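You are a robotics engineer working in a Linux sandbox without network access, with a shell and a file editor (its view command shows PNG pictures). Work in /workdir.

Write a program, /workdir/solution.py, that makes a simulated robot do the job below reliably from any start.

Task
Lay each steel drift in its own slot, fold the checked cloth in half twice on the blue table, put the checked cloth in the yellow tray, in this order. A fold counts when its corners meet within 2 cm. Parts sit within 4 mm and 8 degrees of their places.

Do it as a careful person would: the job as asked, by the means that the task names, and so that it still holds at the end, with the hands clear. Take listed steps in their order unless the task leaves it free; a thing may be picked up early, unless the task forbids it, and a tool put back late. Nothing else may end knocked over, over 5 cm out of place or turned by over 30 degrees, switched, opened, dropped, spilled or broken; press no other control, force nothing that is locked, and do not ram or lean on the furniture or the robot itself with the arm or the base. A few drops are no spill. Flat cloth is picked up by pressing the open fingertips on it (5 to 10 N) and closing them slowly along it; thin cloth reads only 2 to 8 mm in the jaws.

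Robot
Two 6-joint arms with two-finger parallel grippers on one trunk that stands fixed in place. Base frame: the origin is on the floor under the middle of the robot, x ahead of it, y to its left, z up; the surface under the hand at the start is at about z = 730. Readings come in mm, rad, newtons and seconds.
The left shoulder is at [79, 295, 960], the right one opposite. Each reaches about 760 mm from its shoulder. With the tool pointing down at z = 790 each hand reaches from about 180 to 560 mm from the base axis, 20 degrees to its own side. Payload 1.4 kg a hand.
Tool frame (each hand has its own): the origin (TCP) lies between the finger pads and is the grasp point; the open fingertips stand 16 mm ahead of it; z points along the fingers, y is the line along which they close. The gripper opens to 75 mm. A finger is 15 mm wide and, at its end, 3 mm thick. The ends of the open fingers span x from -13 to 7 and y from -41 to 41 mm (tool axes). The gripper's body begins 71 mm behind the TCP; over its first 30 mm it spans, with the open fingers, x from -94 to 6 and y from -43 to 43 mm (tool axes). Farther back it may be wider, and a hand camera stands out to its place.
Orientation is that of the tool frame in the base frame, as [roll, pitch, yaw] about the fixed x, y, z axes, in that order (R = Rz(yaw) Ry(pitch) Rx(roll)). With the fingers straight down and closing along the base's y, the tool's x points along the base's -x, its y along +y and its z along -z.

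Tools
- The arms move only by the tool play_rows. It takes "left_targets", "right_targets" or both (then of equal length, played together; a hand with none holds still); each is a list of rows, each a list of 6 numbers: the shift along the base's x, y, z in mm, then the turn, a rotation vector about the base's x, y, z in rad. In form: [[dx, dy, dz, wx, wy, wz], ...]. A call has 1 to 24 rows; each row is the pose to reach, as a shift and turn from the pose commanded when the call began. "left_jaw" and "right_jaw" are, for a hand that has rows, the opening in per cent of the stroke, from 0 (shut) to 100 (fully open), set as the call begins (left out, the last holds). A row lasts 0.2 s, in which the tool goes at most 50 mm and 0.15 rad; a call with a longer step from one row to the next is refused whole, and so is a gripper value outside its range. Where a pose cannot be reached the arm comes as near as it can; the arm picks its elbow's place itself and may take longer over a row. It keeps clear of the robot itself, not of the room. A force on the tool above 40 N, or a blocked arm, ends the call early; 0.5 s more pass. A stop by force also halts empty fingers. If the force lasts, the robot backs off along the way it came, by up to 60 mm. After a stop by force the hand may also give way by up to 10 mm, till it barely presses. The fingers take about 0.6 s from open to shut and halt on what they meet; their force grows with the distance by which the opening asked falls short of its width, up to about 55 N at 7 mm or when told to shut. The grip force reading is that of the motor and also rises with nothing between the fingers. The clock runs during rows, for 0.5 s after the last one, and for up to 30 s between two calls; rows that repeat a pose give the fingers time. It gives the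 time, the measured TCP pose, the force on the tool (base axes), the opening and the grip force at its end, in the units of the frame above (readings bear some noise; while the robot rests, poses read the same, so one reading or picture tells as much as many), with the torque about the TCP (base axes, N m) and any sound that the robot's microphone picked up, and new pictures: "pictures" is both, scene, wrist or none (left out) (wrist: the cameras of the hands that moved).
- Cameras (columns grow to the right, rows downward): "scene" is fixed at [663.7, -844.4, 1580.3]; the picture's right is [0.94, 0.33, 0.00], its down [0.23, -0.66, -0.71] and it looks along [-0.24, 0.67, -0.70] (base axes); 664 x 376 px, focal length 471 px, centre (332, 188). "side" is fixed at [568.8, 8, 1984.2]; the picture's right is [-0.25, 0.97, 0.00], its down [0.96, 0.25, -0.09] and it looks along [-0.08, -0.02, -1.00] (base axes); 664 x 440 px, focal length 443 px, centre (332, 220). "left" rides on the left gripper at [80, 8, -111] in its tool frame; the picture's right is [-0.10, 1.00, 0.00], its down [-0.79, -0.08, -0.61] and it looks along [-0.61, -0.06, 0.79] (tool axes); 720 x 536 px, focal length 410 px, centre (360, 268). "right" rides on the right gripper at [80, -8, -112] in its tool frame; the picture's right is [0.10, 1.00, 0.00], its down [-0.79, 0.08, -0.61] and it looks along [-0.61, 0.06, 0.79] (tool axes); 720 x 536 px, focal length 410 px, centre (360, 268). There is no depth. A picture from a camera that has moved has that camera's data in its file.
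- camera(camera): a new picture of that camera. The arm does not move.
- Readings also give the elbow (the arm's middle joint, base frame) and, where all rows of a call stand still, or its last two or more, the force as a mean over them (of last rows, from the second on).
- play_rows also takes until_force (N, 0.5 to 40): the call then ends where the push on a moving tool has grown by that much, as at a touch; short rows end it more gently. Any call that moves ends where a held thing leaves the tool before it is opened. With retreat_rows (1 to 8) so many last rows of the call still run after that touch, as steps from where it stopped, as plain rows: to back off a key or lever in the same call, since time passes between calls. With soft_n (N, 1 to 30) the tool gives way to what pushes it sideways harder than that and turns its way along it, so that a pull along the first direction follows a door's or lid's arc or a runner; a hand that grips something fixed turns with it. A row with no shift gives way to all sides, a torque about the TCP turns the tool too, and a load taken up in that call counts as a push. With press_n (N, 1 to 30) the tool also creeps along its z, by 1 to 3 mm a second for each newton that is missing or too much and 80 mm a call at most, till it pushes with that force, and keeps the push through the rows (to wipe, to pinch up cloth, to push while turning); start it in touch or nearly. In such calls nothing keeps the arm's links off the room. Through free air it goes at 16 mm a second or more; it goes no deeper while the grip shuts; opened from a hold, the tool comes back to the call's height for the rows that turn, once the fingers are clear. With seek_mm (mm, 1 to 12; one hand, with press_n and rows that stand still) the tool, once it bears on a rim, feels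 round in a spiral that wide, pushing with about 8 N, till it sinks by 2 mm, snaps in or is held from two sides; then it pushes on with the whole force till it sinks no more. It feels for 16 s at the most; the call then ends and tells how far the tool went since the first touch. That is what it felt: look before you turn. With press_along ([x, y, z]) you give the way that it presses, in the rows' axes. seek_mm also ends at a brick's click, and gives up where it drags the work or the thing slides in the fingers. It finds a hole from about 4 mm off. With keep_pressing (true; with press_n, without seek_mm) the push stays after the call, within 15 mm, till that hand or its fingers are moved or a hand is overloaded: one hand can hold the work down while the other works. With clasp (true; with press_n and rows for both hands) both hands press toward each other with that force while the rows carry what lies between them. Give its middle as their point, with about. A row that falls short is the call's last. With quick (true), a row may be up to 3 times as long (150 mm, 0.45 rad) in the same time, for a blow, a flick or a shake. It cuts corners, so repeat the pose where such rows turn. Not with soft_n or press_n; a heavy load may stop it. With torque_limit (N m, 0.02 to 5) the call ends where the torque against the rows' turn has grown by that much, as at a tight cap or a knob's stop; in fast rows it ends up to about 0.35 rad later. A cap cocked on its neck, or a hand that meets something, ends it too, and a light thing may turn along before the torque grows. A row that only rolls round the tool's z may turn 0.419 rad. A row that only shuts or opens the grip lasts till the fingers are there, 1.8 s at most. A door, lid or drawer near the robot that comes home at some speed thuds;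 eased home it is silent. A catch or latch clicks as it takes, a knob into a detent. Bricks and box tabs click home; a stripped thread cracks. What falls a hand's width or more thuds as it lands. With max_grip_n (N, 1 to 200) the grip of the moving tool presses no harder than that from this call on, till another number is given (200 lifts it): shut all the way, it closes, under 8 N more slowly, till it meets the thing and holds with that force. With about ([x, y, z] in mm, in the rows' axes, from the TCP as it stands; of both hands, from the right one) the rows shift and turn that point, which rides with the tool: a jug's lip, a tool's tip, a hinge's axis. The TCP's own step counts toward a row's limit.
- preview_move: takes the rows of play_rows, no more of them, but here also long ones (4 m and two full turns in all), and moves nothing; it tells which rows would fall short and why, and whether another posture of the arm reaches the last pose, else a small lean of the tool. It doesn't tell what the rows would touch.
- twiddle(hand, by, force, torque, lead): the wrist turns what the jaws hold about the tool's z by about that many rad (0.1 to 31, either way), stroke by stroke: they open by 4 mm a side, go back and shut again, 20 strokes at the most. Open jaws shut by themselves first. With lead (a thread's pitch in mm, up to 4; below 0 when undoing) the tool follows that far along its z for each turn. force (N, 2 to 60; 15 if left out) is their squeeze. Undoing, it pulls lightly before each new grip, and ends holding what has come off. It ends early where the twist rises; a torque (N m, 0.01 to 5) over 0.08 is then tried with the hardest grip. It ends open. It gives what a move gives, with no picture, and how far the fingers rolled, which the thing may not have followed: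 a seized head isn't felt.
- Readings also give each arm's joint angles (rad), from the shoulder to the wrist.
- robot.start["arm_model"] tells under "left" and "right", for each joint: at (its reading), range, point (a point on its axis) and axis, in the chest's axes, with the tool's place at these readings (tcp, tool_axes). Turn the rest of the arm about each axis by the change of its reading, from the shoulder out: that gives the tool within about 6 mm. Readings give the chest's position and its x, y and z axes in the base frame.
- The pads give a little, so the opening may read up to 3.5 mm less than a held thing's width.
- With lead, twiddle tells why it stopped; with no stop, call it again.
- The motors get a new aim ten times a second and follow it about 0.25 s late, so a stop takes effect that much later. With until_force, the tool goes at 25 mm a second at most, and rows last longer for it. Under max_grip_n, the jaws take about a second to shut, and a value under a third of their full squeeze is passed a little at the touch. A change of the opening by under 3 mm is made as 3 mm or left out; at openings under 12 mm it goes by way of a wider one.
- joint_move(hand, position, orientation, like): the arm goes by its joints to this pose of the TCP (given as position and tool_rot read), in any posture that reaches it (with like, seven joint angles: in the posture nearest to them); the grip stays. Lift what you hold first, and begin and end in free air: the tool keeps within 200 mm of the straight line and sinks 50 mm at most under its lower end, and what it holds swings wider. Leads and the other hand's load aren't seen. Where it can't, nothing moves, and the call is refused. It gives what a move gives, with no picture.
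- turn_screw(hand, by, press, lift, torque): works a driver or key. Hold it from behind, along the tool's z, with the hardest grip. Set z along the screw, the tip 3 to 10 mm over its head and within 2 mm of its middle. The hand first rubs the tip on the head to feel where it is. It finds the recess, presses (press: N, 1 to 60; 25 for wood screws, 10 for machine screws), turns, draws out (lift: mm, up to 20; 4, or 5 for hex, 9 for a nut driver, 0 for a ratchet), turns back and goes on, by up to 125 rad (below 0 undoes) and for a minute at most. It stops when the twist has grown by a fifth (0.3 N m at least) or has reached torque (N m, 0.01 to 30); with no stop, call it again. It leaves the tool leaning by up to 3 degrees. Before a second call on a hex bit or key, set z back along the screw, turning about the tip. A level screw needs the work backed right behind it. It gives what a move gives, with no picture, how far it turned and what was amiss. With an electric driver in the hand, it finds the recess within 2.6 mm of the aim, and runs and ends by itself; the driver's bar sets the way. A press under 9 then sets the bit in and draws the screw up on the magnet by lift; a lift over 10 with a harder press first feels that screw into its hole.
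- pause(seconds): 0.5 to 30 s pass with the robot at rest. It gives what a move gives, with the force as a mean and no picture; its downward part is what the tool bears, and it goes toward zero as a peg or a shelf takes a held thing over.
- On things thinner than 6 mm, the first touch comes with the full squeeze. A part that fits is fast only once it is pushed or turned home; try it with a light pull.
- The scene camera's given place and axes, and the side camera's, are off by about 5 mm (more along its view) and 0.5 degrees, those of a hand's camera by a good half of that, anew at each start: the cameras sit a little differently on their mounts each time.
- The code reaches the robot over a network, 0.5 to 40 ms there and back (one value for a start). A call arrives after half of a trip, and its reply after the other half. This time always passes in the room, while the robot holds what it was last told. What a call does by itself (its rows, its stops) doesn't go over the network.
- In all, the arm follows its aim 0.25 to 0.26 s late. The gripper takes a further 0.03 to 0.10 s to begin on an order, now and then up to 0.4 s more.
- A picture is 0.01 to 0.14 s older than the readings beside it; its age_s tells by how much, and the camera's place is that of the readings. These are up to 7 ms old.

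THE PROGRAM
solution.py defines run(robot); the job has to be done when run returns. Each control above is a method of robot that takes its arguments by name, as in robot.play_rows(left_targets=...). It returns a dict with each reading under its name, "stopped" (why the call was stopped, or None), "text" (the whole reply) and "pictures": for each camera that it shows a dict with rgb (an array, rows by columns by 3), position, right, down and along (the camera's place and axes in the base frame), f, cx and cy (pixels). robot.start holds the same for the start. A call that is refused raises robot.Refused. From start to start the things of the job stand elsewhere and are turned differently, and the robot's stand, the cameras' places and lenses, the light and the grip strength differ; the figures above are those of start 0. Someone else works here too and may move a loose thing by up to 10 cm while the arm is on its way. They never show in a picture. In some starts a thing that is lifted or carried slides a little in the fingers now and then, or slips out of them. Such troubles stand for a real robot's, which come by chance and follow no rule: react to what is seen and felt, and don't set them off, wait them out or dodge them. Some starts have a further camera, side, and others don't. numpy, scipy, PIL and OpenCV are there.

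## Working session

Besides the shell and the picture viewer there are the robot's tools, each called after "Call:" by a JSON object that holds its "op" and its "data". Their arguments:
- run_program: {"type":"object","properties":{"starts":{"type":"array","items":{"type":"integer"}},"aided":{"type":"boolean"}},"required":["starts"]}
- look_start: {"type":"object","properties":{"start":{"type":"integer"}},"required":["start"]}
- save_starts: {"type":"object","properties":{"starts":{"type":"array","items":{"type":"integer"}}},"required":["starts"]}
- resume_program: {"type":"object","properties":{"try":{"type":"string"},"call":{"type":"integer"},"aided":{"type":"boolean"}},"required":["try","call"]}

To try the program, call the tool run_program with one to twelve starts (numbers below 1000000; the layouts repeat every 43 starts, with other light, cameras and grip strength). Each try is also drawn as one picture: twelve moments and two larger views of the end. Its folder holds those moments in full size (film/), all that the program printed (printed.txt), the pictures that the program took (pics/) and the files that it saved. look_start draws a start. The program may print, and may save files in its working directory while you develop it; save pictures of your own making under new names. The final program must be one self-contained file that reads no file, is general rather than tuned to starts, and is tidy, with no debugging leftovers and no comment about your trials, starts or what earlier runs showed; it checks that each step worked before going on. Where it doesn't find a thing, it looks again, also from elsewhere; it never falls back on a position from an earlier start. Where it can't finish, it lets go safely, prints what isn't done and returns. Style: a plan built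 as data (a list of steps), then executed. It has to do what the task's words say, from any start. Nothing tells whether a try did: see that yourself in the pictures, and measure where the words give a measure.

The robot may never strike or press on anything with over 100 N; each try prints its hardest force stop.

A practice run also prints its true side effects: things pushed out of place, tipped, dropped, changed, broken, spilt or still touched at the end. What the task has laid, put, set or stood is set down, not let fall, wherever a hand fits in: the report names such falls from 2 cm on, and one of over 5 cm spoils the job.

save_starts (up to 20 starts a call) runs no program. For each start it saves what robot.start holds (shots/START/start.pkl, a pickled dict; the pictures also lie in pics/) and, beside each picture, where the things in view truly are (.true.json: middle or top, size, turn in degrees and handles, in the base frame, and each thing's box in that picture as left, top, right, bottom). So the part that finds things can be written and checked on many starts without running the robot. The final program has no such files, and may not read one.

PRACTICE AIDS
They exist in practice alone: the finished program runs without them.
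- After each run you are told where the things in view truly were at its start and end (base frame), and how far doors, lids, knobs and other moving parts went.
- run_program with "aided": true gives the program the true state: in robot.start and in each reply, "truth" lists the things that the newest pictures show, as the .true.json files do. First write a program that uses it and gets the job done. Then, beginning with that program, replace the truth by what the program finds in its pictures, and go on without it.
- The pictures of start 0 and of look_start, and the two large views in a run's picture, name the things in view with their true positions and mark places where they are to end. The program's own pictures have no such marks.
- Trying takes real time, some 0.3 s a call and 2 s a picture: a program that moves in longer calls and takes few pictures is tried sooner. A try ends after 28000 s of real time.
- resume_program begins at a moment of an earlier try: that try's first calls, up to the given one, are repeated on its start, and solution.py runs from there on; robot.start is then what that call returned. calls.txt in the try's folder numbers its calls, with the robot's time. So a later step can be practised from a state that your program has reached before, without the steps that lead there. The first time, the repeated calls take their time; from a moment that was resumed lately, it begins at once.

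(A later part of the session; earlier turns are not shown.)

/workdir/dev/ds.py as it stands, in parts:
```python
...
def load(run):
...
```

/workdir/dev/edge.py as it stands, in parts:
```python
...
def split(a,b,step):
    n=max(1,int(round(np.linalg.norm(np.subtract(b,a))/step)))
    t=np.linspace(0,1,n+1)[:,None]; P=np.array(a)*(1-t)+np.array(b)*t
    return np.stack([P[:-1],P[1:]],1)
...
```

Call:
{"op": "run_program", "data": {"starts": [473,476,479,482,485,487,490,493,496,499,505,510], "aided": true}}

```text
start 473: the program ran to its end; ended at 417 s after 211 calls; force stops 0; side effects: none; picture: runs/139_start473/film.png
truly, at the start (base frame, mm): long drift middle [384.0, 187.0, 738.0], turned 103.0 degrees; medium drift middle [362.0, 377.0, 738.0], turned -97.0 degrees; short drift middle [303.0, 168.0, 738.0], turned 123.0 degrees; stubby drift middle [432.0, 330.0, 738.0], turned -136.0 degrees; tiny drift middle [458.0, 145.0, 738.0], turned -45.0 degrees; checked cloth middle [493.0, -95.0, 731.0], its own corners [[316.0, 38.0, 731.0], [361.0, -270.0, 731.0], [673.0, -228.0, 731.0], [628.0, 84.0, 731.0]], 100% lying open; blue table top [545.0, -15.0, 730.0], turned -90.0 degrees; yellow tray top [422.0, -390.0, 734.0], turned -96.0 degrees
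truly, at the end (base frame, mm): long drift middle [384.0, 187.0, 738.0], turned 103.0 degrees; medium drift middle [362.0, 377.0, 738.0], turned -97.0 degrees; short drift middle [303.0, 168.0, 738.0], turned 123.0 degrees; stubby drift middle [432.0, 330.0, 738.0], turned -136.0 degrees; tiny drift middle [458.0, 145.0, 738.0], turned -45.0 degrees; checked cloth middle [419.0, -388.0, 738.0], its own corners [[495.0, -320.0, 736.0], [502.0, -318.0, 739.0], [502.0, -319.0, 741.0], [497.0, -322.0, 735.0]], 27% lying open; blue table top [545.0, -15.0, 730.0], turned -90.0 degrees; yellow tray top [422.0, -390.0, 734.0], turned -96.0 degrees; yellow tray middle [422.0, -390.0, 745.0], turned -96.0 degrees
  138 REACH
The drifts lie in their slots, and the folded cloth lies in the tray.
56 scoop jaws 2.7 2.4 behind 0.0 | 70 fold1 L -3,2,1 R 1,5,6 top 8 | 79 fold1 L 1,2,1 R 4,-1,6 top 7 | 93 scoop jaws 3.7 6.5 behind 0.0 | 96 fold1 L 1,3,1 R 4,1,1 top 13 | 104 fold1 L 1,3,1 R 3,-1,1 top 9 | 118 scoop jaws 4.1 7.1 behind 0.0 | 121 fold1 L 1,3,1 R 4,0,3 top 12 | 132 fold1 L 1,2,1 R 2,-1,1 top 7 | 142 fold1 L 1,2,1 R 2,-1,1 top 7 | 159 scoop jaws 2.7 7.1 behind 0.0 | 174 fold2 1,3,1 9,-3,4 6,-4,6 XY 10 ALL 10 top 24 | 189 fold2 -2,1,1 5,7,7 5,4,8 XY 9 ALL 11 top 24 | 210 seen [ 411.8 -381.1] -0.09 [158.7 152.2] 1.02 off [-6.3  3.7] | 210 end -2,2,1 5,4,4 5,3,6 XY 7 ALL 8 top 23

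start 476: the program ran to its end; ended at 444 s after 230 calls; force stops 0; side effects: none; picture: runs/139_start476/film.png
truly, at the start (base frame, mm): long drift middle [367.0, 248.0, 738.0], turned 93.0 degrees; medium drift middle [320.0, 302.0, 738.0], turned -84.0 degrees; short drift middle [415.0, 275.0, 738.0], turned -85.0 degrees; stubby drift middle [533.0, 467.0, 738.0], turned -60.0 degrees; tiny drift middle [438.0, 168.0, 738.0], turned -88.0 degrees; checked cloth middle [435.0, -31.0, 731.0], its own corners [[257.0, 101.0, 731.0], [307.0, -211.0, 731.0], [617.0, -162.0, 731.0], [568.0, 150.0, 731.0]], 100% lying open; blue table top [545.0, 35.0, 730.0], turned -90.0 degrees; yellow tray top [479.0, -329.0, 734.0], turned -90.0 degrees; yellow tray middle [479.0, -329.0, 745.0], turned -90.0 degrees
truly, at the end (base frame, mm): long drift middle [367.0, 248.0, 738.0], turned 93.0 degrees; medium drift middle [320.0, 302.0, 738.0], turned -84.0 degrees; short drift middle [415.0, 275.0, 738.0], turned -85.0 degrees; stubby drift middle [533.0, 467.0, 738.0], turned -60.0 degrees; tiny drift middle [438.0, 168.0, 738.0], turned -88.0 degrees; checked cloth middle [490.0, -297.0, 740.0], its own corners [[580.0, -247.0, 737.0], [582.0, -249.0, 745.0], [579.0, -260.0, 743.0], [576.0, -228.0, 735.0]], 25% lying open; blue table top [545.0, 35.0, 730.0], turned -90.0 degrees; yellow tray top [479.0, -329.0, 734.0], turned -90.0 degrees; yellow tray middle [479.0, -329.0, 745.0], turned -90.0 degrees
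The drifts lie in their slots, and the folded cloth lies in the tray.
56 scoop jaws 2.3 2.6 behind 0.0 | 69 fold1 L -7,0,15 R 0,5,4 top 16 | 78 fold1 L 1,5,3 R 4,1,4 top 9 | 92 scoop jaws 4.3 5.3 behind 0.0 | 95 fold1 L 1,5,2 R 2,1,2 top 11 | 103 fold1 L 1,5,2 R 3,1,2 top 9 | 117 scoop jaws 4.3 6.3 behind 0.0 | 120 fold1 L 0,5,2 R 2,-1,3 top 16 | 131 fold1 L 0,5,2 R 1,0,1 top 9 | 139 fold1 L 0,5,2 R 2,0,1 top 9 | 154 scoop jaws 4.3 6.3 behind 0.0 | 168 fold2 1,4,1 11,-2,7 8,-2,8 XY 11 ALL 13 top 25 | 183 fold2 -3,1,1 5,9,8 4,6,9 XY 11 ALL 13 top 25 | 201 seen off None | 203 end -2,2,1 6,11,7 5,6,7 XY 12 ALL 14 top 22 | 223 end 3,-19,2 5,-21,10 5,-49,7 XY 49 ALL 49 top 41 | 227 end 4,-19,2 6,-21,10 3,-32,8 XY 32 ALL 33 top 29 | 229 seen [ 485.8 -294.9] -0.21 [156.4 145.6] 1.02 off [ 7.8 35.1] | 229 end 4,-19,2 6,-21,10 3,-32,8 XY 32 ALL 33 top 29

start 479: the program ran to its end; ended at 1955 s after 966 calls; force stops 0; side effects: none; picture: runs/139_start479/film.png
truly, at the start (base frame, mm): long drift middle [272.0, 142.0, 738.0], turned 101.0 degrees; medium drift middle [303.0, 372.0, 738.0], turned 98.0 degrees; short drift middle [369.0, 146.0, 738.0], turned 103.0 degrees; stubby drift middle [476.0, 326.0, 738.0], turned -89.0 degrees; tiny drift middle [366.0, 306.0, 738.0], turned 103.0 degrees; checked cloth middle [485.0, -85.0, 731.0], its own corners [[312.0, 53.0, 731.0], [350.0, -260.0, 731.0], [662.0, -223.0, 731.0], [624.0, 91.0, 731.0]], 100% lying open; blue table top [545.0, -15.0, 730.0], turned -90.0 degrees; yellow tray top [534.0, -403.0, 734.0], turned -94.0 degrees
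truly, at the end (base frame, mm): long drift middle [581.0, 335.0, 754.0], turned 180.0 degrees; medium drift middle [175.0, 6.0, 54.0], turned -87.0 degrees; short drift middle [570.0, 288.0, 754.0], turned -180.0 degrees; stubby drift middle [579.0, 192.0, 754.0], turned 0.0 degrees; tiny drift middle [579.0, 144.0, 754.0], turned 0.0 degrees; checked cloth middle [485.0, -85.0, 731.0], its own corners [[312.0, 53.0, 731.0], [350.0, -260.0, 731.0], [662.0, -223.0, 731.0], [624.0, 91.0, 731.0]], 100% lying open; blue table top [545.0, -15.0, 730.0], turned -90.0 degrees; yellow tray top [534.0, -403.0, 734.0], turned -94.0 degrees; yellow tray middle [534.0, -403.0, 745.0], turned -94.0 degrees
  82  4 (left hand): the held thing left the tool; the commanded po
Could not see the short drift into its slot: the short drift is not to be found.
Not done: see the short drift into its slot; see the stubby drift into its slot; see the tiny drift into its slot; take the hands clear
205 trouble the medium drift is not to be found [('attempt', 1308), ('find', 1101)] | 261 trouble the medium drift is not to be found [('attempt', 1308), ('find', 1101)] | 315 trouble the medium drift is not to be found [('attempt', 1308), ('find', 1101)] | 373 trouble the medium drift is not to be found [('attempt', 1308), ('find', 1101)] | 429 trouble the medium drift is not to be found [('attempt', 1308), ('find', 1101)] | 560 trouble the short drift is not to be found [('attempt', 1308), ('find', 1101)] | 616 trouble the short drift is not to be found [('attempt', 1308), ('find', 1101)] | 672 trouble the short drift is not to be found [('attempt', 1308), ('find', 1101)] | 727 stuck short 40 15 0 21.62 | 736 stuck short 40 15 4 21.52 | 745 stuck short 40 15 -4 21.97 | 787 stuck short 40 15 0 22.22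 | 796 stuck short 40 15 4 22.08 | 805 stuck short 40 15 -4 22.25 | 828 stuck short 40 15 0 14.34 | 837 stuck short 40 15 4 14.11 | 846 stuck short 40 15 -4 14.52 | 960 trouble the short drift is not to be found [('attempt', 1308), ('find', 1101)] | 962 FAILED Trouble('the short drift is not to be found') Traceback (most recent call last):
  File "solution.py", line 1957, in run
    action(*arguments)
    ~~~~~~^^^^^^^^^^^^
  File "solution.py", line 2091, in g
    f(*a)
    ~^^^^
  File "solution.py", line 1335, in lay
    raise trouble
  File

start 482: the program ran to its end; ended at 385 s after 235 calls; force stops 0; side effects: none; picture: runs/139_start482/film.png
truly, at the start (base frame, mm): long drift middle [384.0, 300.0, 738.0], turned -101.0 degrees; medium drift middle [305.0, 194.0, 738.0], turned -117.0 degrees; short drift middle [472.0, 433.0, 738.0], turned -145.0 degrees; stubby drift middle [292.0, 394.0, 738.0], turned -49.0 degrees; tiny drift middle [446.0, 224.0, 738.0], turned -64.0 degrees; checked cloth middle [485.0, -35.0, 731.0], its own corners [[312.0, 103.0, 731.0], [350.0, -210.0, 731.0], [662.0, -173.0, 731.0], [625.0, 141.0, 731.0]], 100% lying open; blue table top [545.0, 35.0, 730.0], turned -90.0 degrees; yellow tray top [568.0, -346.0, 734.0], turned -90.0 degrees
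truly, at the end (base frame, mm): long drift middle [579.0, 386.0, 754.0], turned 0.0 degrees; medium drift middle [579.0, 338.0, 754.0], turned 0.0 degrees; short drift middle [579.0, 290.0, 754.0], turned 179.0 degrees; stubby drift middle [579.0, 242.0, 754.0], turned 0.0 degrees; tiny drift middle [579.0, 195.0, 754.0], turned 0.0 degrees; checked cloth middle [485.0, -35.0, 731.0], its own corners [[312.0, 103.0, 731.0], [350.0, -210.0, 731.0], [662.0, -173.0, 731.0], [625.0, 141.0, 731.0]], 100% lying open; blue table top [545.0, 35.0, 730.0], turned -90.0 degrees; yellow tray top [568.0, -346.0, 734.0], turned -90.0 degrees; yellow tray middle [568.0, -346.0, 745.0], turned -90.0 degrees
  111  6 (left hand): the held thing left the tool; the commanded po
  194  4 (left hand): the held thing left the tool; the commanded po
The drifts lie in their slots, and the folded cloth lies in the tray.
88 wall short 46 0 0.25 -> [428. 495. 738.]

start 485: the program ran to its end; ended at 561 s after 273 calls; force stops 0; side effects: none; picture: runs/139_start485/film.png
truly, at the start (base frame, mm): long drift middle [437.0, 168.0, 738.0], turned -92.0 degrees; medium drift middle [354.0, 342.0, 738.0], turned -85.0 degrees; short drift middle [444.0, 367.0, 738.0], turned -108.0 degrees; stubby drift middle [500.0, 348.0, 738.0], turned 96.0 degrees; tiny drift middle [512.0, 120.0, 738.0], turned -132.0 degrees; checked cloth middle [602.0, -88.0, 731.0], its own corners [[433.0, 55.0, 731.0], [459.0, -252.0, 731.0], [774.0, -231.0, 731.0], [747.0, 83.0, 731.0]], 100% lying open; blue table top [595.0, -15.0, 730.0], turned -90.0 degrees; yellow tray top [562.0, -370.0, 734.0], turned -92.0 degrees
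truly, at the end (base frame, mm): long drift middle [629.0, 336.0, 754.0], turned 0.0 degrees; medium drift middle [629.0, 288.0, 754.0], turned 180.0 degrees; short drift middle [629.0, 240.0, 754.0], turned -180.0 degrees; stubby drift middle [629.0, 192.0, 754.0], turned 0.0 degrees; tiny drift middle [629.0, 144.0, 754.0], turned 0.0 degrees; checked cloth middle [602.0, -88.0, 731.0], its own corners [[433.0, 55.0, 731.0], [459.0, -252.0, 731.0], [774.0, -231.0, 731.0], [747.0, 83.0, 731.0]], 100% lying open; blue table top [595.0, -15.0, 730.0], turned -90.0 degrees; yellow tray top [562.0, -370.0, 734.0], turned -92.0 degrees; yellow tray middle [562.0, -370.0, 745.0], turned -92.0 degrees; door middle [-149.0, 522.0, 999.0], turned to 0.0 degrees (shut 0.0, open 100.0)
truly, parts that move: door turns from 0 (shut) to 100 (open) degrees: 0 at the start, 0 to 0 on the way, 0 at the end
The drifts lie in their slots, and the folded cloth lies in the tray.
68 wall medium 81 1.2 0.25 -> [386. 405. 738.] | 145 wall stubby 33 -0.2 0.5 -> [452. 468. 738.]

start 487: the program ran to its end; ended at 357 s after 212 calls; force stops 0; side effects: none; picture: runs/139_start487/film.png
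truly, at the start (base frame, mm): long drift middle [292.0, 326.0, 738.0], turned -84.0 degrees; medium drift middle [240.0, 157.0, 738.0], turned -91.0 degrees; short drift middle [402.0, 254.0, 738.0], turned -83.0 degrees; stubby drift middle [400.0, 408.0, 738.0], turned 25.0 degrees; tiny drift middle [241.0, 299.0, 738.0], turned 101.0 degrees; checked cloth middle [441.0, -49.0, 731.0], its own corners [[266.0, 87.0, 731.0], [308.0, -225.0, 731.0], [619.0, -184.0, 731.0], [579.0, 128.0, 731.0]], 100% lying open; blue table top [495.0, 35.0, 730.0], turned -90.0 degrees; yellow tray top [374.0, -344.0, 734.0], turned -95.0 degrees; yellow tray middle [374.0, -344.0, 745.0], turned -95.0 degrees
truly, at the end (base frame, mm): long drift middle [529.0, 385.0, 754.0], turned 0.0 degrees; medium drift middle [529.0, 337.0, 754.0], turned 0.0 degrees; short drift middle [529.0, 290.0, 754.0], turned 0.0 degrees; stubby drift middle [529.0, 242.0, 754.0], turned 0.0 degrees; tiny drift middle [529.0, 193.0, 754.0], turned 0.0 degrees; checked cloth middle [441.0, -49.0, 731.0], its own corners [[266.0, 87.0, 731.0], [308.0, -225.0, 731.0], [619.0, -184.0, 731.0], [579.0, 128.0, 731.0]], 100% lying open; blue table top [495.0, 35.0, 730.0], turned -90.0 degrees; yellow tray top [374.0, -344.0, 734.0], turned -95.0 degrees; yellow tray middle [374.0, -344.0, 745.0], turned -95.0 degrees
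  151  17 (left hand): the arm was blocked; the commanded pose is no
  152  2 (left hand): the arm was blocked; the commanded pose is now
  154  3 (left hand): the arm was blocked; the commanded pose is now
The drifts lie in their slots, and the folded cloth lies in the tray.
88 wall short 59 0.2 0.25 -> [295. 479. 738.]

start 490: the program ran to its end; ended at 411 s after 212 calls; force stops 0; side effects: none; picture: runs/139_start490/film.png
truly, at the start (base frame, mm): long drift middle [324.0, 361.0, 738.0], turned -91.0 degrees; medium drift middle [261.0, 316.0, 738.0], turned -94.0 degrees; short drift middle [367.0, 235.0, 738.0], turned -95.0 degrees; stubby drift middle [395.0, 438.0, 738.0], turned 179.0 degrees; tiny drift middle [413.0, 190.0, 738.0], turned -90.0 degrees; checked cloth middle [479.0, -16.0, 731.0], its own corners [[310.0, 128.0, 731.0], [338.0, -187.0, 731.0], [651.0, -160.0, 731.0], [624.0, 155.0, 731.0]], 100% lying open; blue table top [495.0, 35.0, 730.0], turned -90.0 degrees; yellow tray top [390.0, -348.0, 734.0], turned -92.0 degrees; yellow tray middle [390.0, -348.0, 745.0], turned -92.0 degrees
truly, at the end (base frame, mm): long drift middle [324.0, 361.0, 738.0], turned -91.0 degrees; medium drift middle [261.0, 316.0, 738.0], turned -94.0 degrees; short drift middle [367.0, 235.0, 738.0], turned -95.0 degrees; stubby drift middle [395.0, 438.0, 738.0], turned 179.0 degrees; tiny drift middle [413.0, 190.0, 738.0], turned -90.0 degrees; checked cloth middle [390.0, -353.0, 738.0], its own corners [[467.0, -281.0, 736.0], [466.0, -280.0, 740.0], [469.0, -286.0, 740.0], [470.0, -284.0, 735.0]], 26% lying open; blue table top [495.0, 35.0, 730.0], turned -90.0 degrees; yellow tray top [390.0, -348.0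, 734.0], turned -92.0 degrees; yellow tray middle [390.0, -348.0, 745.0], turned -92.0 degrees
  193  2 (right hand): the force on the tool changed by as much as w
The drifts lie in their slots, and the folded cloth lies in the tray.
54 scoop jaws 2.4 2.4 behind 0.0 | 68 fold1 L -7,4,2 R 1,6,4 top 11 | 77 fold1 L 2,7,2 R 6,1,5 top 11 | 92 scoop jaws 4.0 7.0 behind 0.0 | 95 fold1 L 2,7,2 R 5,1,2 top 12 | 103 fold1 L 2,6,2 R 3,0,1 top 10 | 118 scoop jaws 3.9 5.9 behind 0.0 | 121 fold1 L 2,5,2 R 3,0,2 top 12 | 132 fold1 L 2,6,2 R 3,-1,1 top 10 | 140 fold1 L 1,6,2 R 3,-1,1 top 10 | 155 scoop jaws 6.1 7.0 behind 0.0 | 169 fold2 1,5,1 4,8,5 -1,7,6 XY 8 ALL 10 top 21 | 184 fold2 -4,2,1 -6,5,5 -6,0,6 XY 7 ALL 9 top 21 | 209 seen [ 385.7 -355.2] -0.03 [156.9 148. ] 1.03 off [-6.1 -3.9] | 209 end -3,3,1 -4,4,5 -1,-2,5 XY 6 ALL 7 top 25

start 493: the program ran to its end; ended at 353 s after 205 calls; force stops 0; side effects: none; picture: runs/139_start493/film.png
truly, at the start (base frame, mm): long drift middle [435.0, 348.0, 738.0], turned -90.0 degrees; medium drift middle [336.0, 382.0, 738.0], turned -89.0 degrees; short drift middle [396.0, 190.0, 738.0], turned 171.0 degrees; stubby drift middle [479.0, 509.0, 738.0], turned 40.0 degrees; tiny drift middle [482.0, 251.0, 738.0], turned 84.0 degrees; checked cloth middle [485.0, 15.0, 731.0], its own corners [[312.0, 153.0, 731.0], [350.0, -160.0, 731.0], [662.0, -123.0, 731.0], [625.0, 191.0, 731.0]], 100% lying open; blue table top [545.0, 85.0, 730.0], turned -90.0 degrees; yellow tray top [602.0, -293.0, 734.0], turned -91.0 degrees
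truly, at the end (base frame, mm): long drift middle [579.0, 435.0, 754.0], turned 0.0 degrees; medium drift middle [579.0, 387.0, 754.0], turned 0.0 degrees; short drift middle [579.0, 340.0, 754.0], turned -180.0 degrees; stubby drift middle [579.0, 291.0, 754.0], turned 0.0 degrees; tiny drift middle [579.0, 243.0, 754.0], turned 0.0 degrees; checked cloth middle [485.0, 15.0, 731.0], its own corners [[312.0, 153.0, 731.0], [350.0, -160.0, 731.0], [662.0, -123.0, 731.0], [625.0, 191.0, 731.0]], 100% lying open; blue table top [545.0, 85.0, 730.0], turned -90.0 degrees; yellow tray top [602.0, -293.0, 734.0], turned -91.0 degrees; yellow tray middle [602.0, -293.0, 745.0], turned -91.0 degrees
The drifts lie in their slots, and the folded cloth lies in the tray.
66 wall medium 69 0.5 0.25 -> [391. 517. 738.] | 110 wall short 37 0.2 0.25 -> [358. 551. 738.]

start 496: the program ran to its end; ended at 401 s after 205 calls; force stops 0; side effects: none; picture: runs/139_start496/film.png
truly, at the start (base frame, mm): long drift middle [360.0, 180.0, 738.0], turned -90.0 degrees; medium drift middle [297.0, 245.0, 738.0], turned -87.0 degrees; short drift middle [424.0, 143.0, 738.0], turned -79.0 degrees; stubby drift middle [431.0, 285.0, 738.0], turned 161.0 degrees; tiny drift middle [359.0, 59.0, 738.0], turned -2.0 degrees; checked cloth middle [464.0, -125.0, 731.0], its own corners [[308.0, 32.0, 731.0], [310.0, -284.0, 731.0], [623.0, -283.0, 731.0], [623.0, 33.0, 731.0]], 100% lying open; blue table top [545.0, -65.0, 730.0], turned -90.0 degrees; yellow tray top [386.0, -449.0, 734.0], turned -91.0 degrees; yellow tray middle [386.0, -449.0, 745.0], turned -91.0 degrees
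truly, at the end (base frame, mm): long drift middle [360.0, 180.0, 738.0], turned -90.0 degrees; medium drift middle [297.0, 245.0, 738.0], turned -87.0 degrees; short drift middle [424.0, 143.0, 738.0], turned -79.0 degrees; stubby drift middle [431.0, 285.0, 738.0], turned 161.0 degrees; tiny drift middle [359.0, 59.0, 738.0], turned -1.0 degrees; checked cloth middle [378.0, -458.0, 738.0], its own corners [[446.0, -380.0, 736.0], [444.0, -375.0, 739.0], [445.0, -378.0, 740.0], [448.0, -381.0, 735.0]], 26% lying open; blue table top [545.0, -65.0, 730.0], turned -90.0 degrees; yellow tray top [386.0, -449.0, 734.0], turned -91.0 degrees; yellow tray middle [386.0, -449.0, 745.0], turned -91.0 degrees
  190  2 (right hand): the force on the tool changed by as much as w
The drifts lie in their slots, and the folded cloth lies in the tray.
48 scoop jaws 2.4 2.4 behind 0.0 | 62 fold1 L -5,3,2 R 1,4,4 top 9 | 71 fold1 L 1,4,2 R 4,0,4 top 6 | 85 scoop jaws 4.3 6.2 behind 0.0 | 88 fold1 L 0,4,2 R 2,1,4 top 16 | 97 fold1 L 1,4,2 R 1,1,2 top 8 | 112 scoop jaws 6.2 7.0 behind 0.0 | 115 fold1 L 0,4,2 R 0,1,4 top 15 | 126 fold1 L 0,2,1 R 0,0,4 top 8 | 135 fold1 L -1,3,2 R 0,0,3 top 7 | 149 scoop jaws 4.1 5.4 behind 0.0 | 164 fold2 0,3,2 6,6,6 -1,3,6 XY 8 ALL 10 top 18 | 179 fold2 -3,0,2 -5,6,6 -4,-1,6 XY 7 ALL 9 top 17 | 202 seen [ 376.8 -458.5] 0.13 [155.5 153.1] 1.02 off [-13.2  -8.5] | 202 end -2,1,1 -4,6,4 -3,3,5 XY 7 ALL 8 top 24

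start 499: the program ran to its end; ended at 354 s after 190 calls; force stops 0; side effects: none; picture: runs/139_start499/film.png
truly, at the start (base frame, mm): long drift middle [446.0, 208.0, 738.0], turned -93.0 degrees; medium drift middle [337.0, 204.0, 738.0], turned 126.0 degrees; short drift middle [407.0, 221.0, 738.0], turned -88.0 degrees; stubby drift middle [419.0, 359.0, 738.0], turned 111.0 degrees; tiny drift middle [380.0, 104.0, 738.0], turned -170.0 degrees; checked cloth middle [485.0, -85.0, 731.0], its own corners [[312.0, 53.0, 731.0], [350.0, -260.0, 731.0], [662.0, -223.0, 731.0], [624.0, 91.0, 731.0]], 100% lying open; blue table top [545.0, -15.0, 730.0], turned -90.0 degrees; yellow tray top [488.0, -407.0, 734.0], turned -91.0 degrees; yellow tray middle [488.0, -407.0, 745.0], turned -91.0 degrees
truly, at the end (base frame, mm): long drift middle [579.0, 337.0, 754.0], turned 0.0 degrees; medium drift middle [579.0, 288.0, 754.0], turned -180.0 degrees; short drift middle [579.0, 240.0, 754.0], turned 0.0 degrees; stubby drift middle [579.0, 192.0, 754.0], turned 0.0 degrees; tiny drift middle [579.0, 144.0, 754.0], turned -180.0 degrees; checked cloth middle [485.0, -85.0, 731.0], its own corners [[312.0, 53.0, 731.0], [350.0, -260.0, 731.0], [662.0, -223.0, 731.0], [624.0, 91.0, 731.0]], 100% lying open; blue table top [545.0, -15.0, 730.0], turned -90.0 degrees; yellow tray top [488.0, -407.0, 734.0], turned -91.0 degrees; yellow tray middle [488.0, -407.0, 745.0], turned -91.0 degrees
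The drifts lie in their slots, and the folded cloth lies in the tray.
83 wall short 30 -0.2 0.5 -> [402. 456. 738.]

start 505: the program ran to its end; ended at 466 s after 233 calls; force stops 0; side effects: none; picture: runs/139_start505/film.png
truly, at the start (base frame, mm): long drift middle [406.0, 164.0, 738.0], turned -97.0 degrees; medium drift middle [332.0, 238.0, 738.0], turned 65.0 degrees; short drift middle [466.0, 117.0, 738.0], turned 96.0 degrees; stubby drift middle [489.0, 288.0, 738.0], turned -65.0 degrees; tiny drift middle [514.0, 145.0, 738.0], turned -92.0 degrees; checked cloth middle [485.0, -137.0, 731.0], its own corners [[312.0, 2.0, 731.0], [349.0, -312.0, 731.0], [661.0, -276.0, 731.0], [626.0, 38.0, 731.0]], 100% lying open; blue table top [595.0, -65.0, 730.0], turned -90.0 degrees; yellow tray top [566.0, -421.0, 734.0], turned -89.0 degrees
truly, at the end (base frame, mm): long drift middle [406.0, 164.0, 738.0], turned -97.0 degrees; medium drift middle [332.0, 238.0, 738.0], turned 65.0 degrees; short drift middle [466.0, 117.0, 738.0], turned 96.0 degrees; stubby drift middle [489.0, 288.0, 738.0], turned -65.0 degrees; tiny drift middle [514.0, 145.0, 738.0], turned -92.0 degrees; checked cloth middle [574.0, -437.0, 739.0], its own corners [[663.0, -396.0, 736.0], [653.0, -358.0, 740.0], [657.0, -378.0, 736.0], [659.0, -381.0, 735.0]], 28% lying open; blue table top [595.0, -65.0, 730.0], turned -90.0 degrees; yellow tray top [566.0, -421.0, 734.0], turned -89.0 degrees; door middle [-149.0, 472.0, 999.0], turned to -0.0 degrees (shut 0.0, open 100.0); yellow tray middle [566.0, -421.0, 745.0], turned -89.0 degrees
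truly, parts that move: door turns from 0 (shut) to 100 (open) degrees: 0 at the start, 0 to 0 on the way, -0 at the end
  73 REACH
  76 REACH
  88 REACH
The drifts lie in their slots, and the folded cloth lies in the tray.
52 scoop jaws 2.2 2.4 behind 0.0 | 66 fold1 L -4,2,1 R -1,3,5 top 7 | 77 fold1 L 1,3,1 R 2,3,5 top 6 | 90 fold1 L 1,3,1 R 3,2,5 top 6 | 106 scoop jaws 4.0 5.2 behind 0.0 | 109 fold1 L 2,3,1 R 6,3,8 top 18 | 122 fold1 L 1,3,1 R 2,1,6 top 14 | 138 scoop jaws 6.3 7.3 behind 0.0 | 141 fold1 L -4,-4,1 R 6,-2,5 top 14 | 151 fold1 L -4,-5,1 R 5,-2,1 top 12 | 162 fold1 L -3,-5,1 R 3,-2,1 top 6 | 179 scoop jaws 4.0 6.5 behind 0.0 | 194 fold2 -10,-11,1 3,10,9 -2,9,10 XY 24 ALL 25 top 27 | 209 fold2 7,-13,1 -9,6,9 -9,1,9 XY 24 ALL 26 top 27 | 232 seen [ 575.1 -424.1] -0.1 [154.2 154.7] 1.0 off [ 5.8 -3.3] | 232 end 4,-15,1 -6,23,5 -2,3,1 XY 39 ALL 39 top 34

start 510: the program ran to its end; ended at 413 s after 211 calls; force stops 0; side effects: none; picture: runs/139_start510/film.png
truly, at the start (base frame, mm): long drift middle [307.0, 204.0, 738.0], turned -99.0 degrees; medium drift middle [254.0, 330.0, 738.0], turned -92.0 degrees; short drift middle [357.0, 181.0, 738.0], turned -93.0 degrees; stubby drift middle [358.0, 428.0, 738.0], turned 146.0 degrees; tiny drift middle [397.0, 316.0, 738.0], turned -91.0 degrees; checked cloth middle [402.0, -37.0, 731.0], its own corners [[225.0, 96.0, 731.0], [272.0, -216.0, 731.0], [583.0, -170.0, 731.0], [536.0, 142.0, 731.0]], 100% lying open; blue table top [495.0, 35.0, 730.0], turned -90.0 degrees; yellow tray top [476.0, -342.0, 734.0], turned -84.0 degrees; yellow tray middle [476.0, -342.0, 745.0], turned -84.0 degrees
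truly, at the end (base frame, mm): long drift middle [307.0, 204.0, 738.0], turned -99.0 degrees; medium drift middle [254.0, 330.0, 738.0], turned -92.0 degrees; short drift middle [384.0, 184.0, 738.0], turned -62.0 degrees; stubby drift middle [358.0, 428.0, 738.0], turned 146.0 degrees; tiny drift middle [397.0, 316.0, 738.0], turned -91.0 degrees; checked cloth middle [479.0, -348.0, 738.0], its own corners [[544.0, -269.0, 737.0], [545.0, -266.0, 739.0], [547.0, -269.0, 743.0], [548.0, -269.0, 735.0]], 26% lying open; blue table top [495.0, 35.0, 730.0], turned -90.0 degrees; yellow tray top [476.0, -342.0, 734.0], turned -84.0 degrees; yellow tray middle [476.0, -342.0, 745.0], turned -84.0 degrees
  196  2 (right hand): the force on the tool changed by as much as w
The drifts lie in their slots, and the folded cloth lies in the tray.
55 scoop jaws 2.3 2.3 behind 0.0 | 69 fold1 L -6,2,4 R -1,5,8 top 9 | 78 fold1 L 0,5,2 R 5,3,8 top 9 | 93 scoop jaws 4.7 6.5 behind 0.0 | 96 fold1 L 0,5,2 R 2,0,5 top 10 | 104 fold1 L 1,6,2 R 2,0,4 top 7 | 119 scoop jaws 6.5 6.5 behind 0.0 | 122 fold1 L 0,4,2 R 0,-1,4 top 10 | 132 fold1 L 0,5,2 R 2,-1,2 top 7 | 140 fold1 L 0,4,2 R 2,-1,2 top 7 | 155 scoop jaws 4.7 6.0 behind 0.0 | 169 fold2 0,5,2 5,4,6 0,1,10 XY 6 ALL 10 top 20 | 184 fold2 -4,1,2 -4,6,6 -1,1,10 XY 7 ALL 10 top 19 | 208 seen [ 475.1 -348.2] 0.08 [157.2 150.2] 1.03 off [-4.3 -4.9] | 208 end -4,0,2 -3,3,4 -1,0,8 XY 4 ALL 8 top 25
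```

```bash
cd /workdir; sed -n 1,60p runs/139_start479/dbg.txt | cut -c1-200; sed -n 70,90p runs/139_start479/calls.txt | cut -c1-220
```

```text
22 step 0 locate the hands on the table
26 board [583.2 237.4 746. ] -0.01
26 step 1 find the board with the slots
34 survey 0 [('long', np.float64(1.7)), ('short', np.float64(1.1)), ('medium', np.float64(1.4)), ('stubby', np.float64(1.0)), ('tiny', np.float64(1.2))]
36 hover long ('long', np.float32(0.68), np.float64(1.7))
36 aside 40 0
41 high -0.21 off -1.86
41 high -0.21 off -1.86
43 picked True 17.0
45 ins long 0.58 True [-0.8  0.4 -0.4  2.  -0.   0.2]
55 seated long 0.66 0.66 [-1.5 -0.6  0. ] 0.0
55 step 2 lay the long drift if it lies handy
57 hover medium ('medium', np.float32(0.61), np.float64(1.1))
57 aside 40 0
61 high -0.05 off 2.39
61 high -0.05 off 2.39
62 picked False 0.0
73 survey 0 [('medium', np.float64(1.6)), ('short', np.float64(1.1)), ('stubby', np.float64(1.1)), ('tiny', np.float64(1.2))]
75 hover medium ('medium', np.float32(0.66), np.float64(1.6))
75 aside 40 0
80 high 0.21 off 2.87
80 high 0.21 off 2.87
82 odd stopped in row 4 (left hand): the held thing left the tool; the commanded pose is now the measured one
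82 picked False 0.0
85 step 3 lay the medium drift if it lies handy
88 aim left [ 0.2 -0.4  0.1  0.1  0.2 -0.2]
89 hover short ('short', np.float32(0.66), np.float64(1.6))
89 aside 40 0
94 high -0.13 off -1.54
94 high -0.13 off -1.54
96 picked True 17.0
98 ins short 0.57 True [ 0.2 -0.1 -0.7 -1.6 -0.   0. ]
108 seated short 0.72 0.72 [-1.2  0.9 -0. ] 0.0
108 step 4 lay the short drift if it lies handy
110 hover stubby ('stubby', np.float32(0.61), np.float64(1.3))
110 aside 40 -7
115 high -0.16 off -3.13
115 high -0.16 off -3.13
117 picked True 17.0
119 ins stubby 0.64 True [ 1.2  0.  -0.4  0.4 -0.3 -0.2]
129 seated stubby 0.75 0.75 [-1.6  0.5  0. ] -0.0
129 step 5 lay the stubby drift if it lies handy
131 hover tiny ('tiny', np.float32(0.69), np.float64(1.9))
131 aside 40 0
135 high -0.05 off 2.99
135 high -0.05 off 2.99
137 picked True 16.7
139 ins tiny 0.63 True [-0.4  0.1 -0.6  0.5  0.2 -0. ]
149 seated tiny 0.71 0.71 [-1.5  0.   0. ] 0.0
149 step 6 lay the tiny drift if it lies handy
151 seated long 0.67 0.67 [-1.7 -0.5 -0. ] 0.0
151 step 7 see the long drift into its slot
159 survey 0 []
171 survey 1 []
187 survey 2 [('medium', np.float64(0.8))]
187 hover medium None
203 survey 3 [('medium', np.float64(0.7))]
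205 hover medium None
205 T trouble the medium drift is not to be found [('attempt', 1308), ('find', 1101)]
217 survey 1 []
70 124.7 s play_rows
71 125.4 s play_rows
72 127.4 s play_rows
73 128.2 s play_rows
74 135.1 s play_rows
75 135.8 s play_rows
76 141.6 s play_rows
77 143.7 s play_rows
78 144.7 s play_rows
79 146.0 s play_rows
80 147.6 s play_rows
81 149.3 s play_rows
82 150.8 s play_rows
83 151.7 s play_rows
84 153.2 s play_rows
85 154.1 s play_rows
86 159.6 s play_rows
87 161.1 s play_rows
88 162.6 s play_rows
89 163.3 s play_rows
90 165.2 s play_rows
```

```bash
cd /workdir && awk '$1>=80 && $1<=175' runs/139_start487/dbg.txt | cut -c1-200; cat dev/mm.py
```

```text
82 high 0.28 off -2.12
82 high 0.28 off -2.12
84 picked True 17.1
88 T wall short 59 0.2 0.25 -> [295. 479. 738.]
99 survey 0 [('short', np.float64(0.7)), ('stubby', np.float64(1.2)), ('tiny', np.float64(1.6))]
101 hover short ('short', np.float32(0.54), np.float64(1.0))
101 step 4 lay the short drift if it lies handy
103 hover stubby ('stubby', np.float32(0.54), np.float64(1.0))
103 aside 40 0
108 high 0.92 off 0.64
108 high 0.92 off 0.64
110 picked True 16.8
112 ins stubby 0.65 True [ 0.4 -0.  -0.5 -0.1 -0.1 -0. ]
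122 seated stubby 0.7 0.7 [-1.4  0.5  0. ] 0.0
122 step 5 lay the stubby drift if it lies handy
124 hover tiny ('tiny', np.float32(0.7), np.float64(1.8))
124 aside 40 0
130 high -0.21 off 2.04
130 high -0.21 off 2.04
132 picked True 16.8
134 ins tiny 0.6 True [-1.   0.1 -1.5  1.3  0.   0. ]
144 seated tiny 0.66 0.66 [-1.5 -0.5 -0. ] -0.0
144 step 6 lay the tiny drift if it lies handy
146 seated long 0.7 0.7 [-1.5 -0.5  0. ] 0.01
146 step 7 see the long drift into its slot
148 seated medium 0.72 0.72 [-1.6 -0.4 -0. ] 0.0
148 step 8 see the medium drift into its slot
150 hover short ('short', np.float32(0.54), np.float64(1.0))
150 round short [-236.1  190.4   -8.2] [-241.   189.4  -15.4]
150 aside 40 0
151 odd stopped in row 17 (left hand): the arm was blocked; the commanded pose is now the measured one
152 odd stopped in row 2 (left hand): the arm was blocked; the commanded pose is now the measured one
154 odd stopped in row 3 (left hand): the arm was blocked; the commanded pose is now the measured one
155 high 0.78 off -2.43
155 high 0.78 off -2.43
162 aim left [-0.3  0.6 -0.8 -0.1  0.3  0.2]
169 survey 0 [('short', np.float64(1.3))]
171 hover short ('short', np.float32(0.41), np.float64(0.5))
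171 round short [-282.2  122.8   -8. ] [-287.1  121.6  -15.4]
171 aside 40 0
import pickle,sys,cv2,numpy as np,glob
# usage: mm.py ncols run:idx:cam ...   (idx may be negative; zoomed on the cloth)
ims=[]
for a in sys.argv[2:]:
    r,i,c=a.split(':'); d=(glob.glob(f'runs/{r}') or sorted(glob.glob(f'runs/{r}*')))[0]; log=pickle.load(open(d+'/log.pkl','rb')); i=int(i); i=max(j for j in range(i%len(log)+1) if c in log[j][2].get('pictures',{})); o=log[i][2]; p=o['pictures'][c]; r_=p['rgb'][:,:,::-1]
    if c in('scene','side'):
        T=[t for t in o.get('truth') or [] if t['name']=='checked cloth']
        X=np.array(T[0].get('centre',T[0].get('middle')) if T else [450,-60,730.],float); q=X-p['position']; u=p['f']*(q@p['right'])/(q@p['along'])+p['cx']; v=p['f']*(q@p['down'])/(q@p['along'])+p['cy']
        k=2.9; im=cv2.warpAffine(r_,np.array([[k,0,240-k*u],[0,k,160-k*v]]),(480,320),flags=cv2.INTER_CUBIC)
    else: im=cv2.resize(r_[:480],(480,320),interpolation=cv2.INTER_AREA)
    cv2.putText(im,f'{d[5:]} {i} {c}',(5,18),0,0.6,(0,255,0),2); ims.append(im)
n=int(sys.argv[1])
while len(ims)%n: ims.append(ims[0]*0)
cv2.imwrite('dev/m1.png',np.vstack([np.hstack(ims[i:i+n]) for i in range(0,len(ims),n)]))
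```

```bash
cd /workdir && python3 - <<'E'
import pickle,numpy as np
log=pickle.load(open('runs/139_start479/log.pkl','rb'))
for i in list(range(55,90)):
    n,k,o=log[i]
    t=[t for t in o.get('truth') or [] if t['name']=='medium drift']
    print(i,np.round(o['left_position']),round(o['left_gripper_width'],1),o.get('stopped') and o['stopped'][:40],t and (t[0].get('middle'),t[0].get('turn',t[0].get('turned'))), [l for l in o['text'].split('\n') if 'sound' in l.lower() or 'thud' in l])
log=pickle.load(open('runs/139_start487/log.pkl','rb'))
for i in list(range(148,163)):
    n,k,o=log[i]
    print(i,np.round(o['left_position']),np.round(o['left_tool_rot'],2),np.round(o['left_joint angles'],2),np.round(o['left_ft_force']),o.get('stopped') and o['stopped'][:60], len(k.get('left_targets',[])))
E
python3 dev/mm.py 3 139_start479:57:left 139_start479:75:left 139_start479:88:left 139_start487:150:left 139_start487:162:left 139_start487:171:left
```

```text
55 [548. 334. 845.] 75.1 None (None, None) []
56 [307. 341. 829.] 75.1 None (None, None) []
57 [307. 341. 829.] 75.1 None (None, None) []
58 [303. 366. 767.] 40.1 None (None, None) []
59 [303. 366. 768.] 40.1 None (None, None) []
60 [301. 365. 751.] 40.1 None (None, None) []
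61 [302. 366. 746.] 40.1 None (None, None) []
62 [304. 366. 747.] 0.0 None (None, None) []
63 [304. 367. 747.] 0.0 None (None, None) []
64 [304. 367. 747.] 29.9 None (None, None) []
65 [305. 368. 797.] 29.9 None (None, None) []
66 [391. 320. 944.] 75.1 None (None, None) []
67 [391. 321. 945.] 75.1 None (None, None) []
68 [251. 331. 948.] 75.1 None (None, None) []
69 [251. 331. 948.] 75.1 None (None, None) []
70 [252. 166. 944.] 75.1 None (None, None) []
71 [252. 166. 944.] 75.1 None (None, None) []
72 [394. 160. 944.] 75.1 None (None, None) []
73 [394. 160. 944.] 75.1 None (None, None) []
74 [277. 314. 832.] 75.1 None (None, None) []
75 [277. 314. 832.] 75.1 None (None, None) []
76 [282. 279. 800.] 40.1 None (None, None) []
77 [279. 272. 768.] 40.1 None (None, None) []
78 [282. 272. 770.] 40.1 None (None, None) []
79 [279. 272. 751.] 40.1 None (None, None) []
80 [279. 272. 747.] 40.1 None (None, None) []
81 [280. 272. 747.] 17.0 None (None, None) []
82 [282. 272. 793.] 0.0 stopped in row 4 (left hand): the held t (None, None) []
83 [282. 272. 792.] 0.0 None (None, None) ['heard: thud']
84 [282. 272. 792.] 29.9 None (None, None) []
85 [284. 272. 807.] 29.9 None (None, None) []
86 [368. 182. 830.] 74.5 None (None, None) []
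87 [371. 176. 832.] 74.5 None (None, None) []
88 [372. 178. 837.] 74.5 None (None, None) []
89 [372. 178. 837.] 74.5 None (None, None) []
148 [498. 337. 841.] [-3.14  0.08 -3.11] [-0.08  0.85  0.    1.17  1.05  1.57 -0.05] [3. 0. 0.] None 1
149 [287. 440. 824.] [ 3.12  0.19 -1.71] [-0.58  0.17  0.    2.28  0.58  1.73  0.84] [ 1. -0. -1.] None 12
150 [286. 439. 824.] [ 3.12  0.19 -1.71] [-0.58  0.17  0.    2.28  0.57  1.73  0.84] [ 0.  0. -1.] None 1
151 [290. 476. 786.] [ 3.14  0.08 -3.12] [-0.6   0.41  0.    2.15  0.5   1.53 -0.57] [-0.  1. -0.] stopped in row 17 (left hand): the arm was blocked; the comm 17
152 [291. 476. 777.] [ 3.14  0.09 -3.12] [-0.6   0.44  0.    2.17  0.46  1.53 -0.57] [ 1. -0.  0.] stopped in row 2 (left hand): the arm was blocked; the comma 2
153 [291. 476. 772.] [-3.14  0.09 -3.13] [-0.6   0.45  0.    2.17  0.45  1.52 -0.58] [ 0. -2.  1.] None 2
154 [294. 478. 756.] [ 3.13  0.1  -3.13] [-0.59  0.5   0.    2.18  0.38  1.53 -0.58] [ 0. -0. -0.] stopped in row 3 (left hand): the arm was blocked; the comma 3
155 [290. 476. 746.] [-3.14  0.08 -3.12] [-0.6   0.53  0.    2.18  0.37  1.52 -0.57] [1. 0. 4.] None 5
156 [290. 476. 746.] [-3.14  0.08 -3.12] [-0.6   0.53  0.    2.18  0.37  1.52 -0.57] [-0. -1.  2.] None 5
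157 [290. 475. 747.] [-3.14  0.08 -3.12] [-0.6   0.53  0.    2.18  0.37  1.52 -0.57] [-0.  0.  2.] None 2
158 [290. 475. 747.] [-3.14  0.08 -3.12] [-0.6   0.53  0.    2.18  0.37  1.52 -0.57] [ 2. -0.  1.] None 4
159 [290. 471. 796.] [-3.13  0.07 -3.12] [-0.58  0.39  0.    2.14  0.56  1.52 -0.56] [ 0.  1. -1.] None 5
160 [347. 375. 944.] [-3.13  0.07 -3.11] [-0.24  0.2   0.    1.74  1.13  1.55 -0.2 ] [ 1.  1. -1.] None 8
161 [349. 374. 945.] [ 3.14  0.08 -3.11] [-0.23  0.2   0.    1.73  1.13  1.56 -0.2 ] [ 0. -0.  0.] None 5
162 [347. 375. 948.] [-3.14  0.09 -3.11] [-0.24  0.18  0.    1.74  1.13  1.55 -0.2 ] [-1.  0. -0.] None 5
```

View /workdir/dev/m1.png

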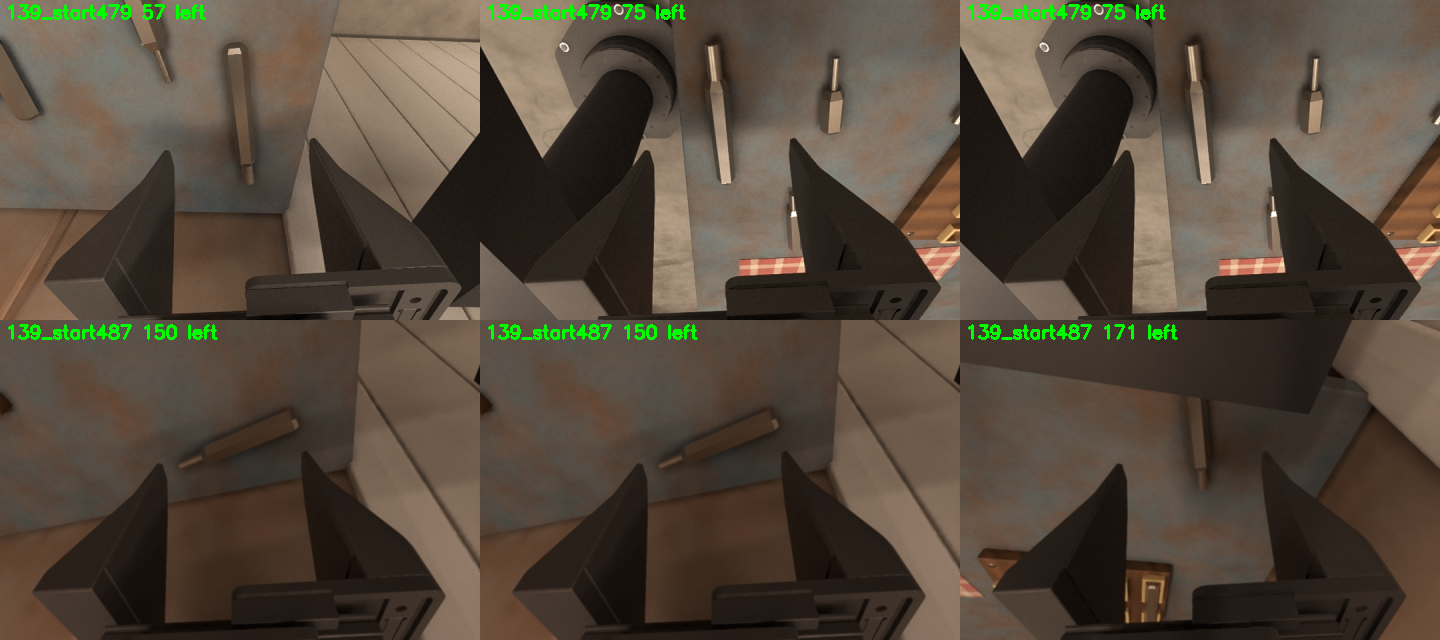

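```bash
cd /workdir && awk '$1>=165' runs/139_start476/dbg.txt | cut -c1-170; echo; awk '$1>=160' runs/139_start505/dbg.txt | cut -c1-170; python3 - <<'E'
import pickle,numpy as np
log=pickle.load(open('runs/139_start476/log.pkl','rb'))
for i in list(range(184,201)):
    n,k,o=log[i]
    if 'right_position' in o: print(i,np.round(o['right_position'],1),round(o['right_gripper_width'],1),np.round(o['right_ft_force']),o.get('stopped') and o['stopped'][:40], list(o.get('pictures',{})))
E
python3 dev/mm.py 4 139_start476:183:scene 139_start476:194:right 139_start476:197:right 139_start476:203:scene 139_start505:162:scene 139_start505:180:scene 139_start505:188:scene 139_start505:194:scene
```

```text
165 t opened 494,-49,1 499,-57,16 465,-60,4 493,-52,0 jaws 61.7 61.4
168 T fold2 1,4,1 11,-2,7 8,-2,8 XY 11 ALL 13 top 25
170 cloth [415.4  13.5] 0.18 [154.5 156. ] 1.03
170 step 4 fold the cloth again
177 tray [ 478. -330.] 0.0 [222. 222.] 1.27
183 T fold2 -3,1,1 5,9,8 4,6,9 XY 11 ALL 13 top 25
185 cloth [436.9   9.2] -0.03 [158.1 157.7] 1.01
185 step 5 turn the folded cloth to the tray
195 t wedged 518,83,1 525,91,8 524,88,9 520,81,0 jaws 61.7 49.5
197 t shut 522,98,1 530,106,6 529,102,7 524,96,0 jaws 61.7 2.3
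201 T seen off None
203 cloth [442.4  49.5] -0.08 [157.4 154.7] 1.01
203 T end -2,2,1 6,11,7 5,6,7 XY 12 ALL 14 top 22
215 t gathered 534,87,3 541,86,10 528,67,25 537,85,0 jaws 61.7 3.6
217 t laid 583,-263,6 585,-265,14 573,-289,12 582,-246,4 jaws 61.7 3.6
223 T end 3,-19,2 5,-21,10 5,-49,7 XY 49 ALL 49 top 41
227 T end 4,-19,2 6,-21,10 3,-32,8 XY 32 ALL 33 top 29
229 T seen [ 485.8 -294.9] -0.21 [156.4 145.6] 1.02 off [ 7.8 35.1]
229 T end 4,-19,2 6,-21,10 3,-32,8 XY 32 ALL 33 top 29
229 step 6 put the cloth in the tray
230 step 7 take the hands clear

162 T fold1 L -3,-5,1 R 3,-2,1 top 6
165 aim left [-10.3  14.  -30.   -2.3   3.1   0.2]
165 aim right [ -7.3 -11.8 -20.7  -2.5  -0.8   0.2]
166 cloth [517.3 -69. ] 0.31 [316.5 157.7] 1.01
169 corner 71.21 [2.  2.1] -0.04
170 corner 75.15 [-0.9  1.3] 0.0
179 T scoop jaws 4.0 6.5 behind 0.0
179 t lifted 651,-133,2 418,-181,66 419,-179,58 662,-122,0 jaws 4.0 6.5
180 t high 520,-164,2 363,-199,156 363,-197,148 531,-153,0 jaws 4.0 6.5
181 corner 100.2 [-9.5 -1.1] -0.04
181 corner 75.93 [ -9.9 -18.8] -0.04
181 bottom [-12.3  -6.5] -0.04 130.52
182 t spread 519,-164,2 431,-181,86 431,-179,78 530,-153,0 jaws 4.0 6.5
183 corner 438.16 [-3.3 17.2] -0.01
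183 corner 84.09 [ 0.3 -6.7] 0.0
183 bottom [-0.   5.5] -0.02 137.69
186 t landed 534,-161,1 481,-159,24 482,-156,18 544,-149,0 jaws 4.0 6.5
187 corner 146.42 [ 11.3 -29.6] 0.14
187 corner 119.78 [16.9 -7.2] 0.09
187 bottom [  9.2 -21.3] 0.12 93.97
189 t pinned 536,-161,1 491,-155,14 491,-152,7 546,-150,0 jaws 4.0 6.5
191 t opened 531,-164,1 490,-156,13 487,-156,4 541,-154,0 jaws 61.6 62.4
194 T fold2 -10,-11,1 3,10,9 -2,9,10 XY 24 ALL 25 top 27
196 cloth [449.6 -98.9] 0.29 [155.5 164.6] 0.99
196 step 4 fold the cloth again
203 tray [ 569.3 -420.7] 0.02 [222. 222.] 1.31
209 T fold2 7,-13,1 -9,6,9 -9,1,9 XY 24 ALL 26 top 27
211 cloth [444.  -78.2] 0.0 [161.4 156.3] 1.0
211 step 5 turn the folded cloth to the tray
223 t wedged 531,-19,1 516,0,8 515,-5,9 524,-6,0 jaws 61.6 49.9
225 t shut 532,-15,1 517,6,9 516,1,9 525,-2,0 jaws 61.6 3.1
226 t lifted 528,-44,2 513,-20,6 514,-26,7 522,-31,0 jaws 61.6 3.1
228 t laid 663,-397,5 653,-358,8 657,-378,6 658,-381,4 jaws 61.6 3.1
232 T seen [ 575.1 -424.1] -0.1 [154.2 154.7] 1.0 off [ 5.8 -3.3]
232 T end 4,-15,1 -6,23,5 -2,3,1 XY 39 ALL 39 top 34
232 step 6 put the cloth in the tray
233 step 7 take the hands clear
184 [ 205.2 -274.3  930.4] 74.6 [1. 0. 0.] None []
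186 [ 432.4 -101.5  837. ] 49.5 [-1. -0.  0.] None []
187 [433.6 -89.4 773.3] 49.5 [-1. -0.  0.] None []
188 [433.5 -90.5 763.1] 49.5 [-1. -1.  2.] None []
189 [433.2 -82.9 765.6] 49.5 [-1.  0. -0.] None []
190 [435.1 -73.8 767.2] 49.5 [ 1. -1.  0.] None []
191 [435.4 -67.2 768.5] 49.5 [-2.  0. -0.] None []
192 [437.7 -60.6 770.7] 49.5 [-1.  0.  0.] None []
193 [438.3 -53.9 767.7] 49.5 [-2. -0.  1.] None []
194 [439.3 -47.1 765.2] 49.5 [-2. -0.  1.] None []
195 [439.3 -47.1 765.3] 49.5 [-2. -1.  1.] None ['right', 'left']
196 [437.9 -54.5 750.6] 2.3 [-1.  0.  3.] None []
197 [437.9 -54.6 750.6] 2.3 [-1.  1.  3.] None []
198 [438.1 -55.4 749.2] 16.2 [-1.  0.  3.] None []
199 [436.2 -97.1 813.9] 16.2 [ 0. -0. -1.] None []
200 [ 375.1 -329.5  944.7] 74.9 [-0. -0. -1.] None []
```

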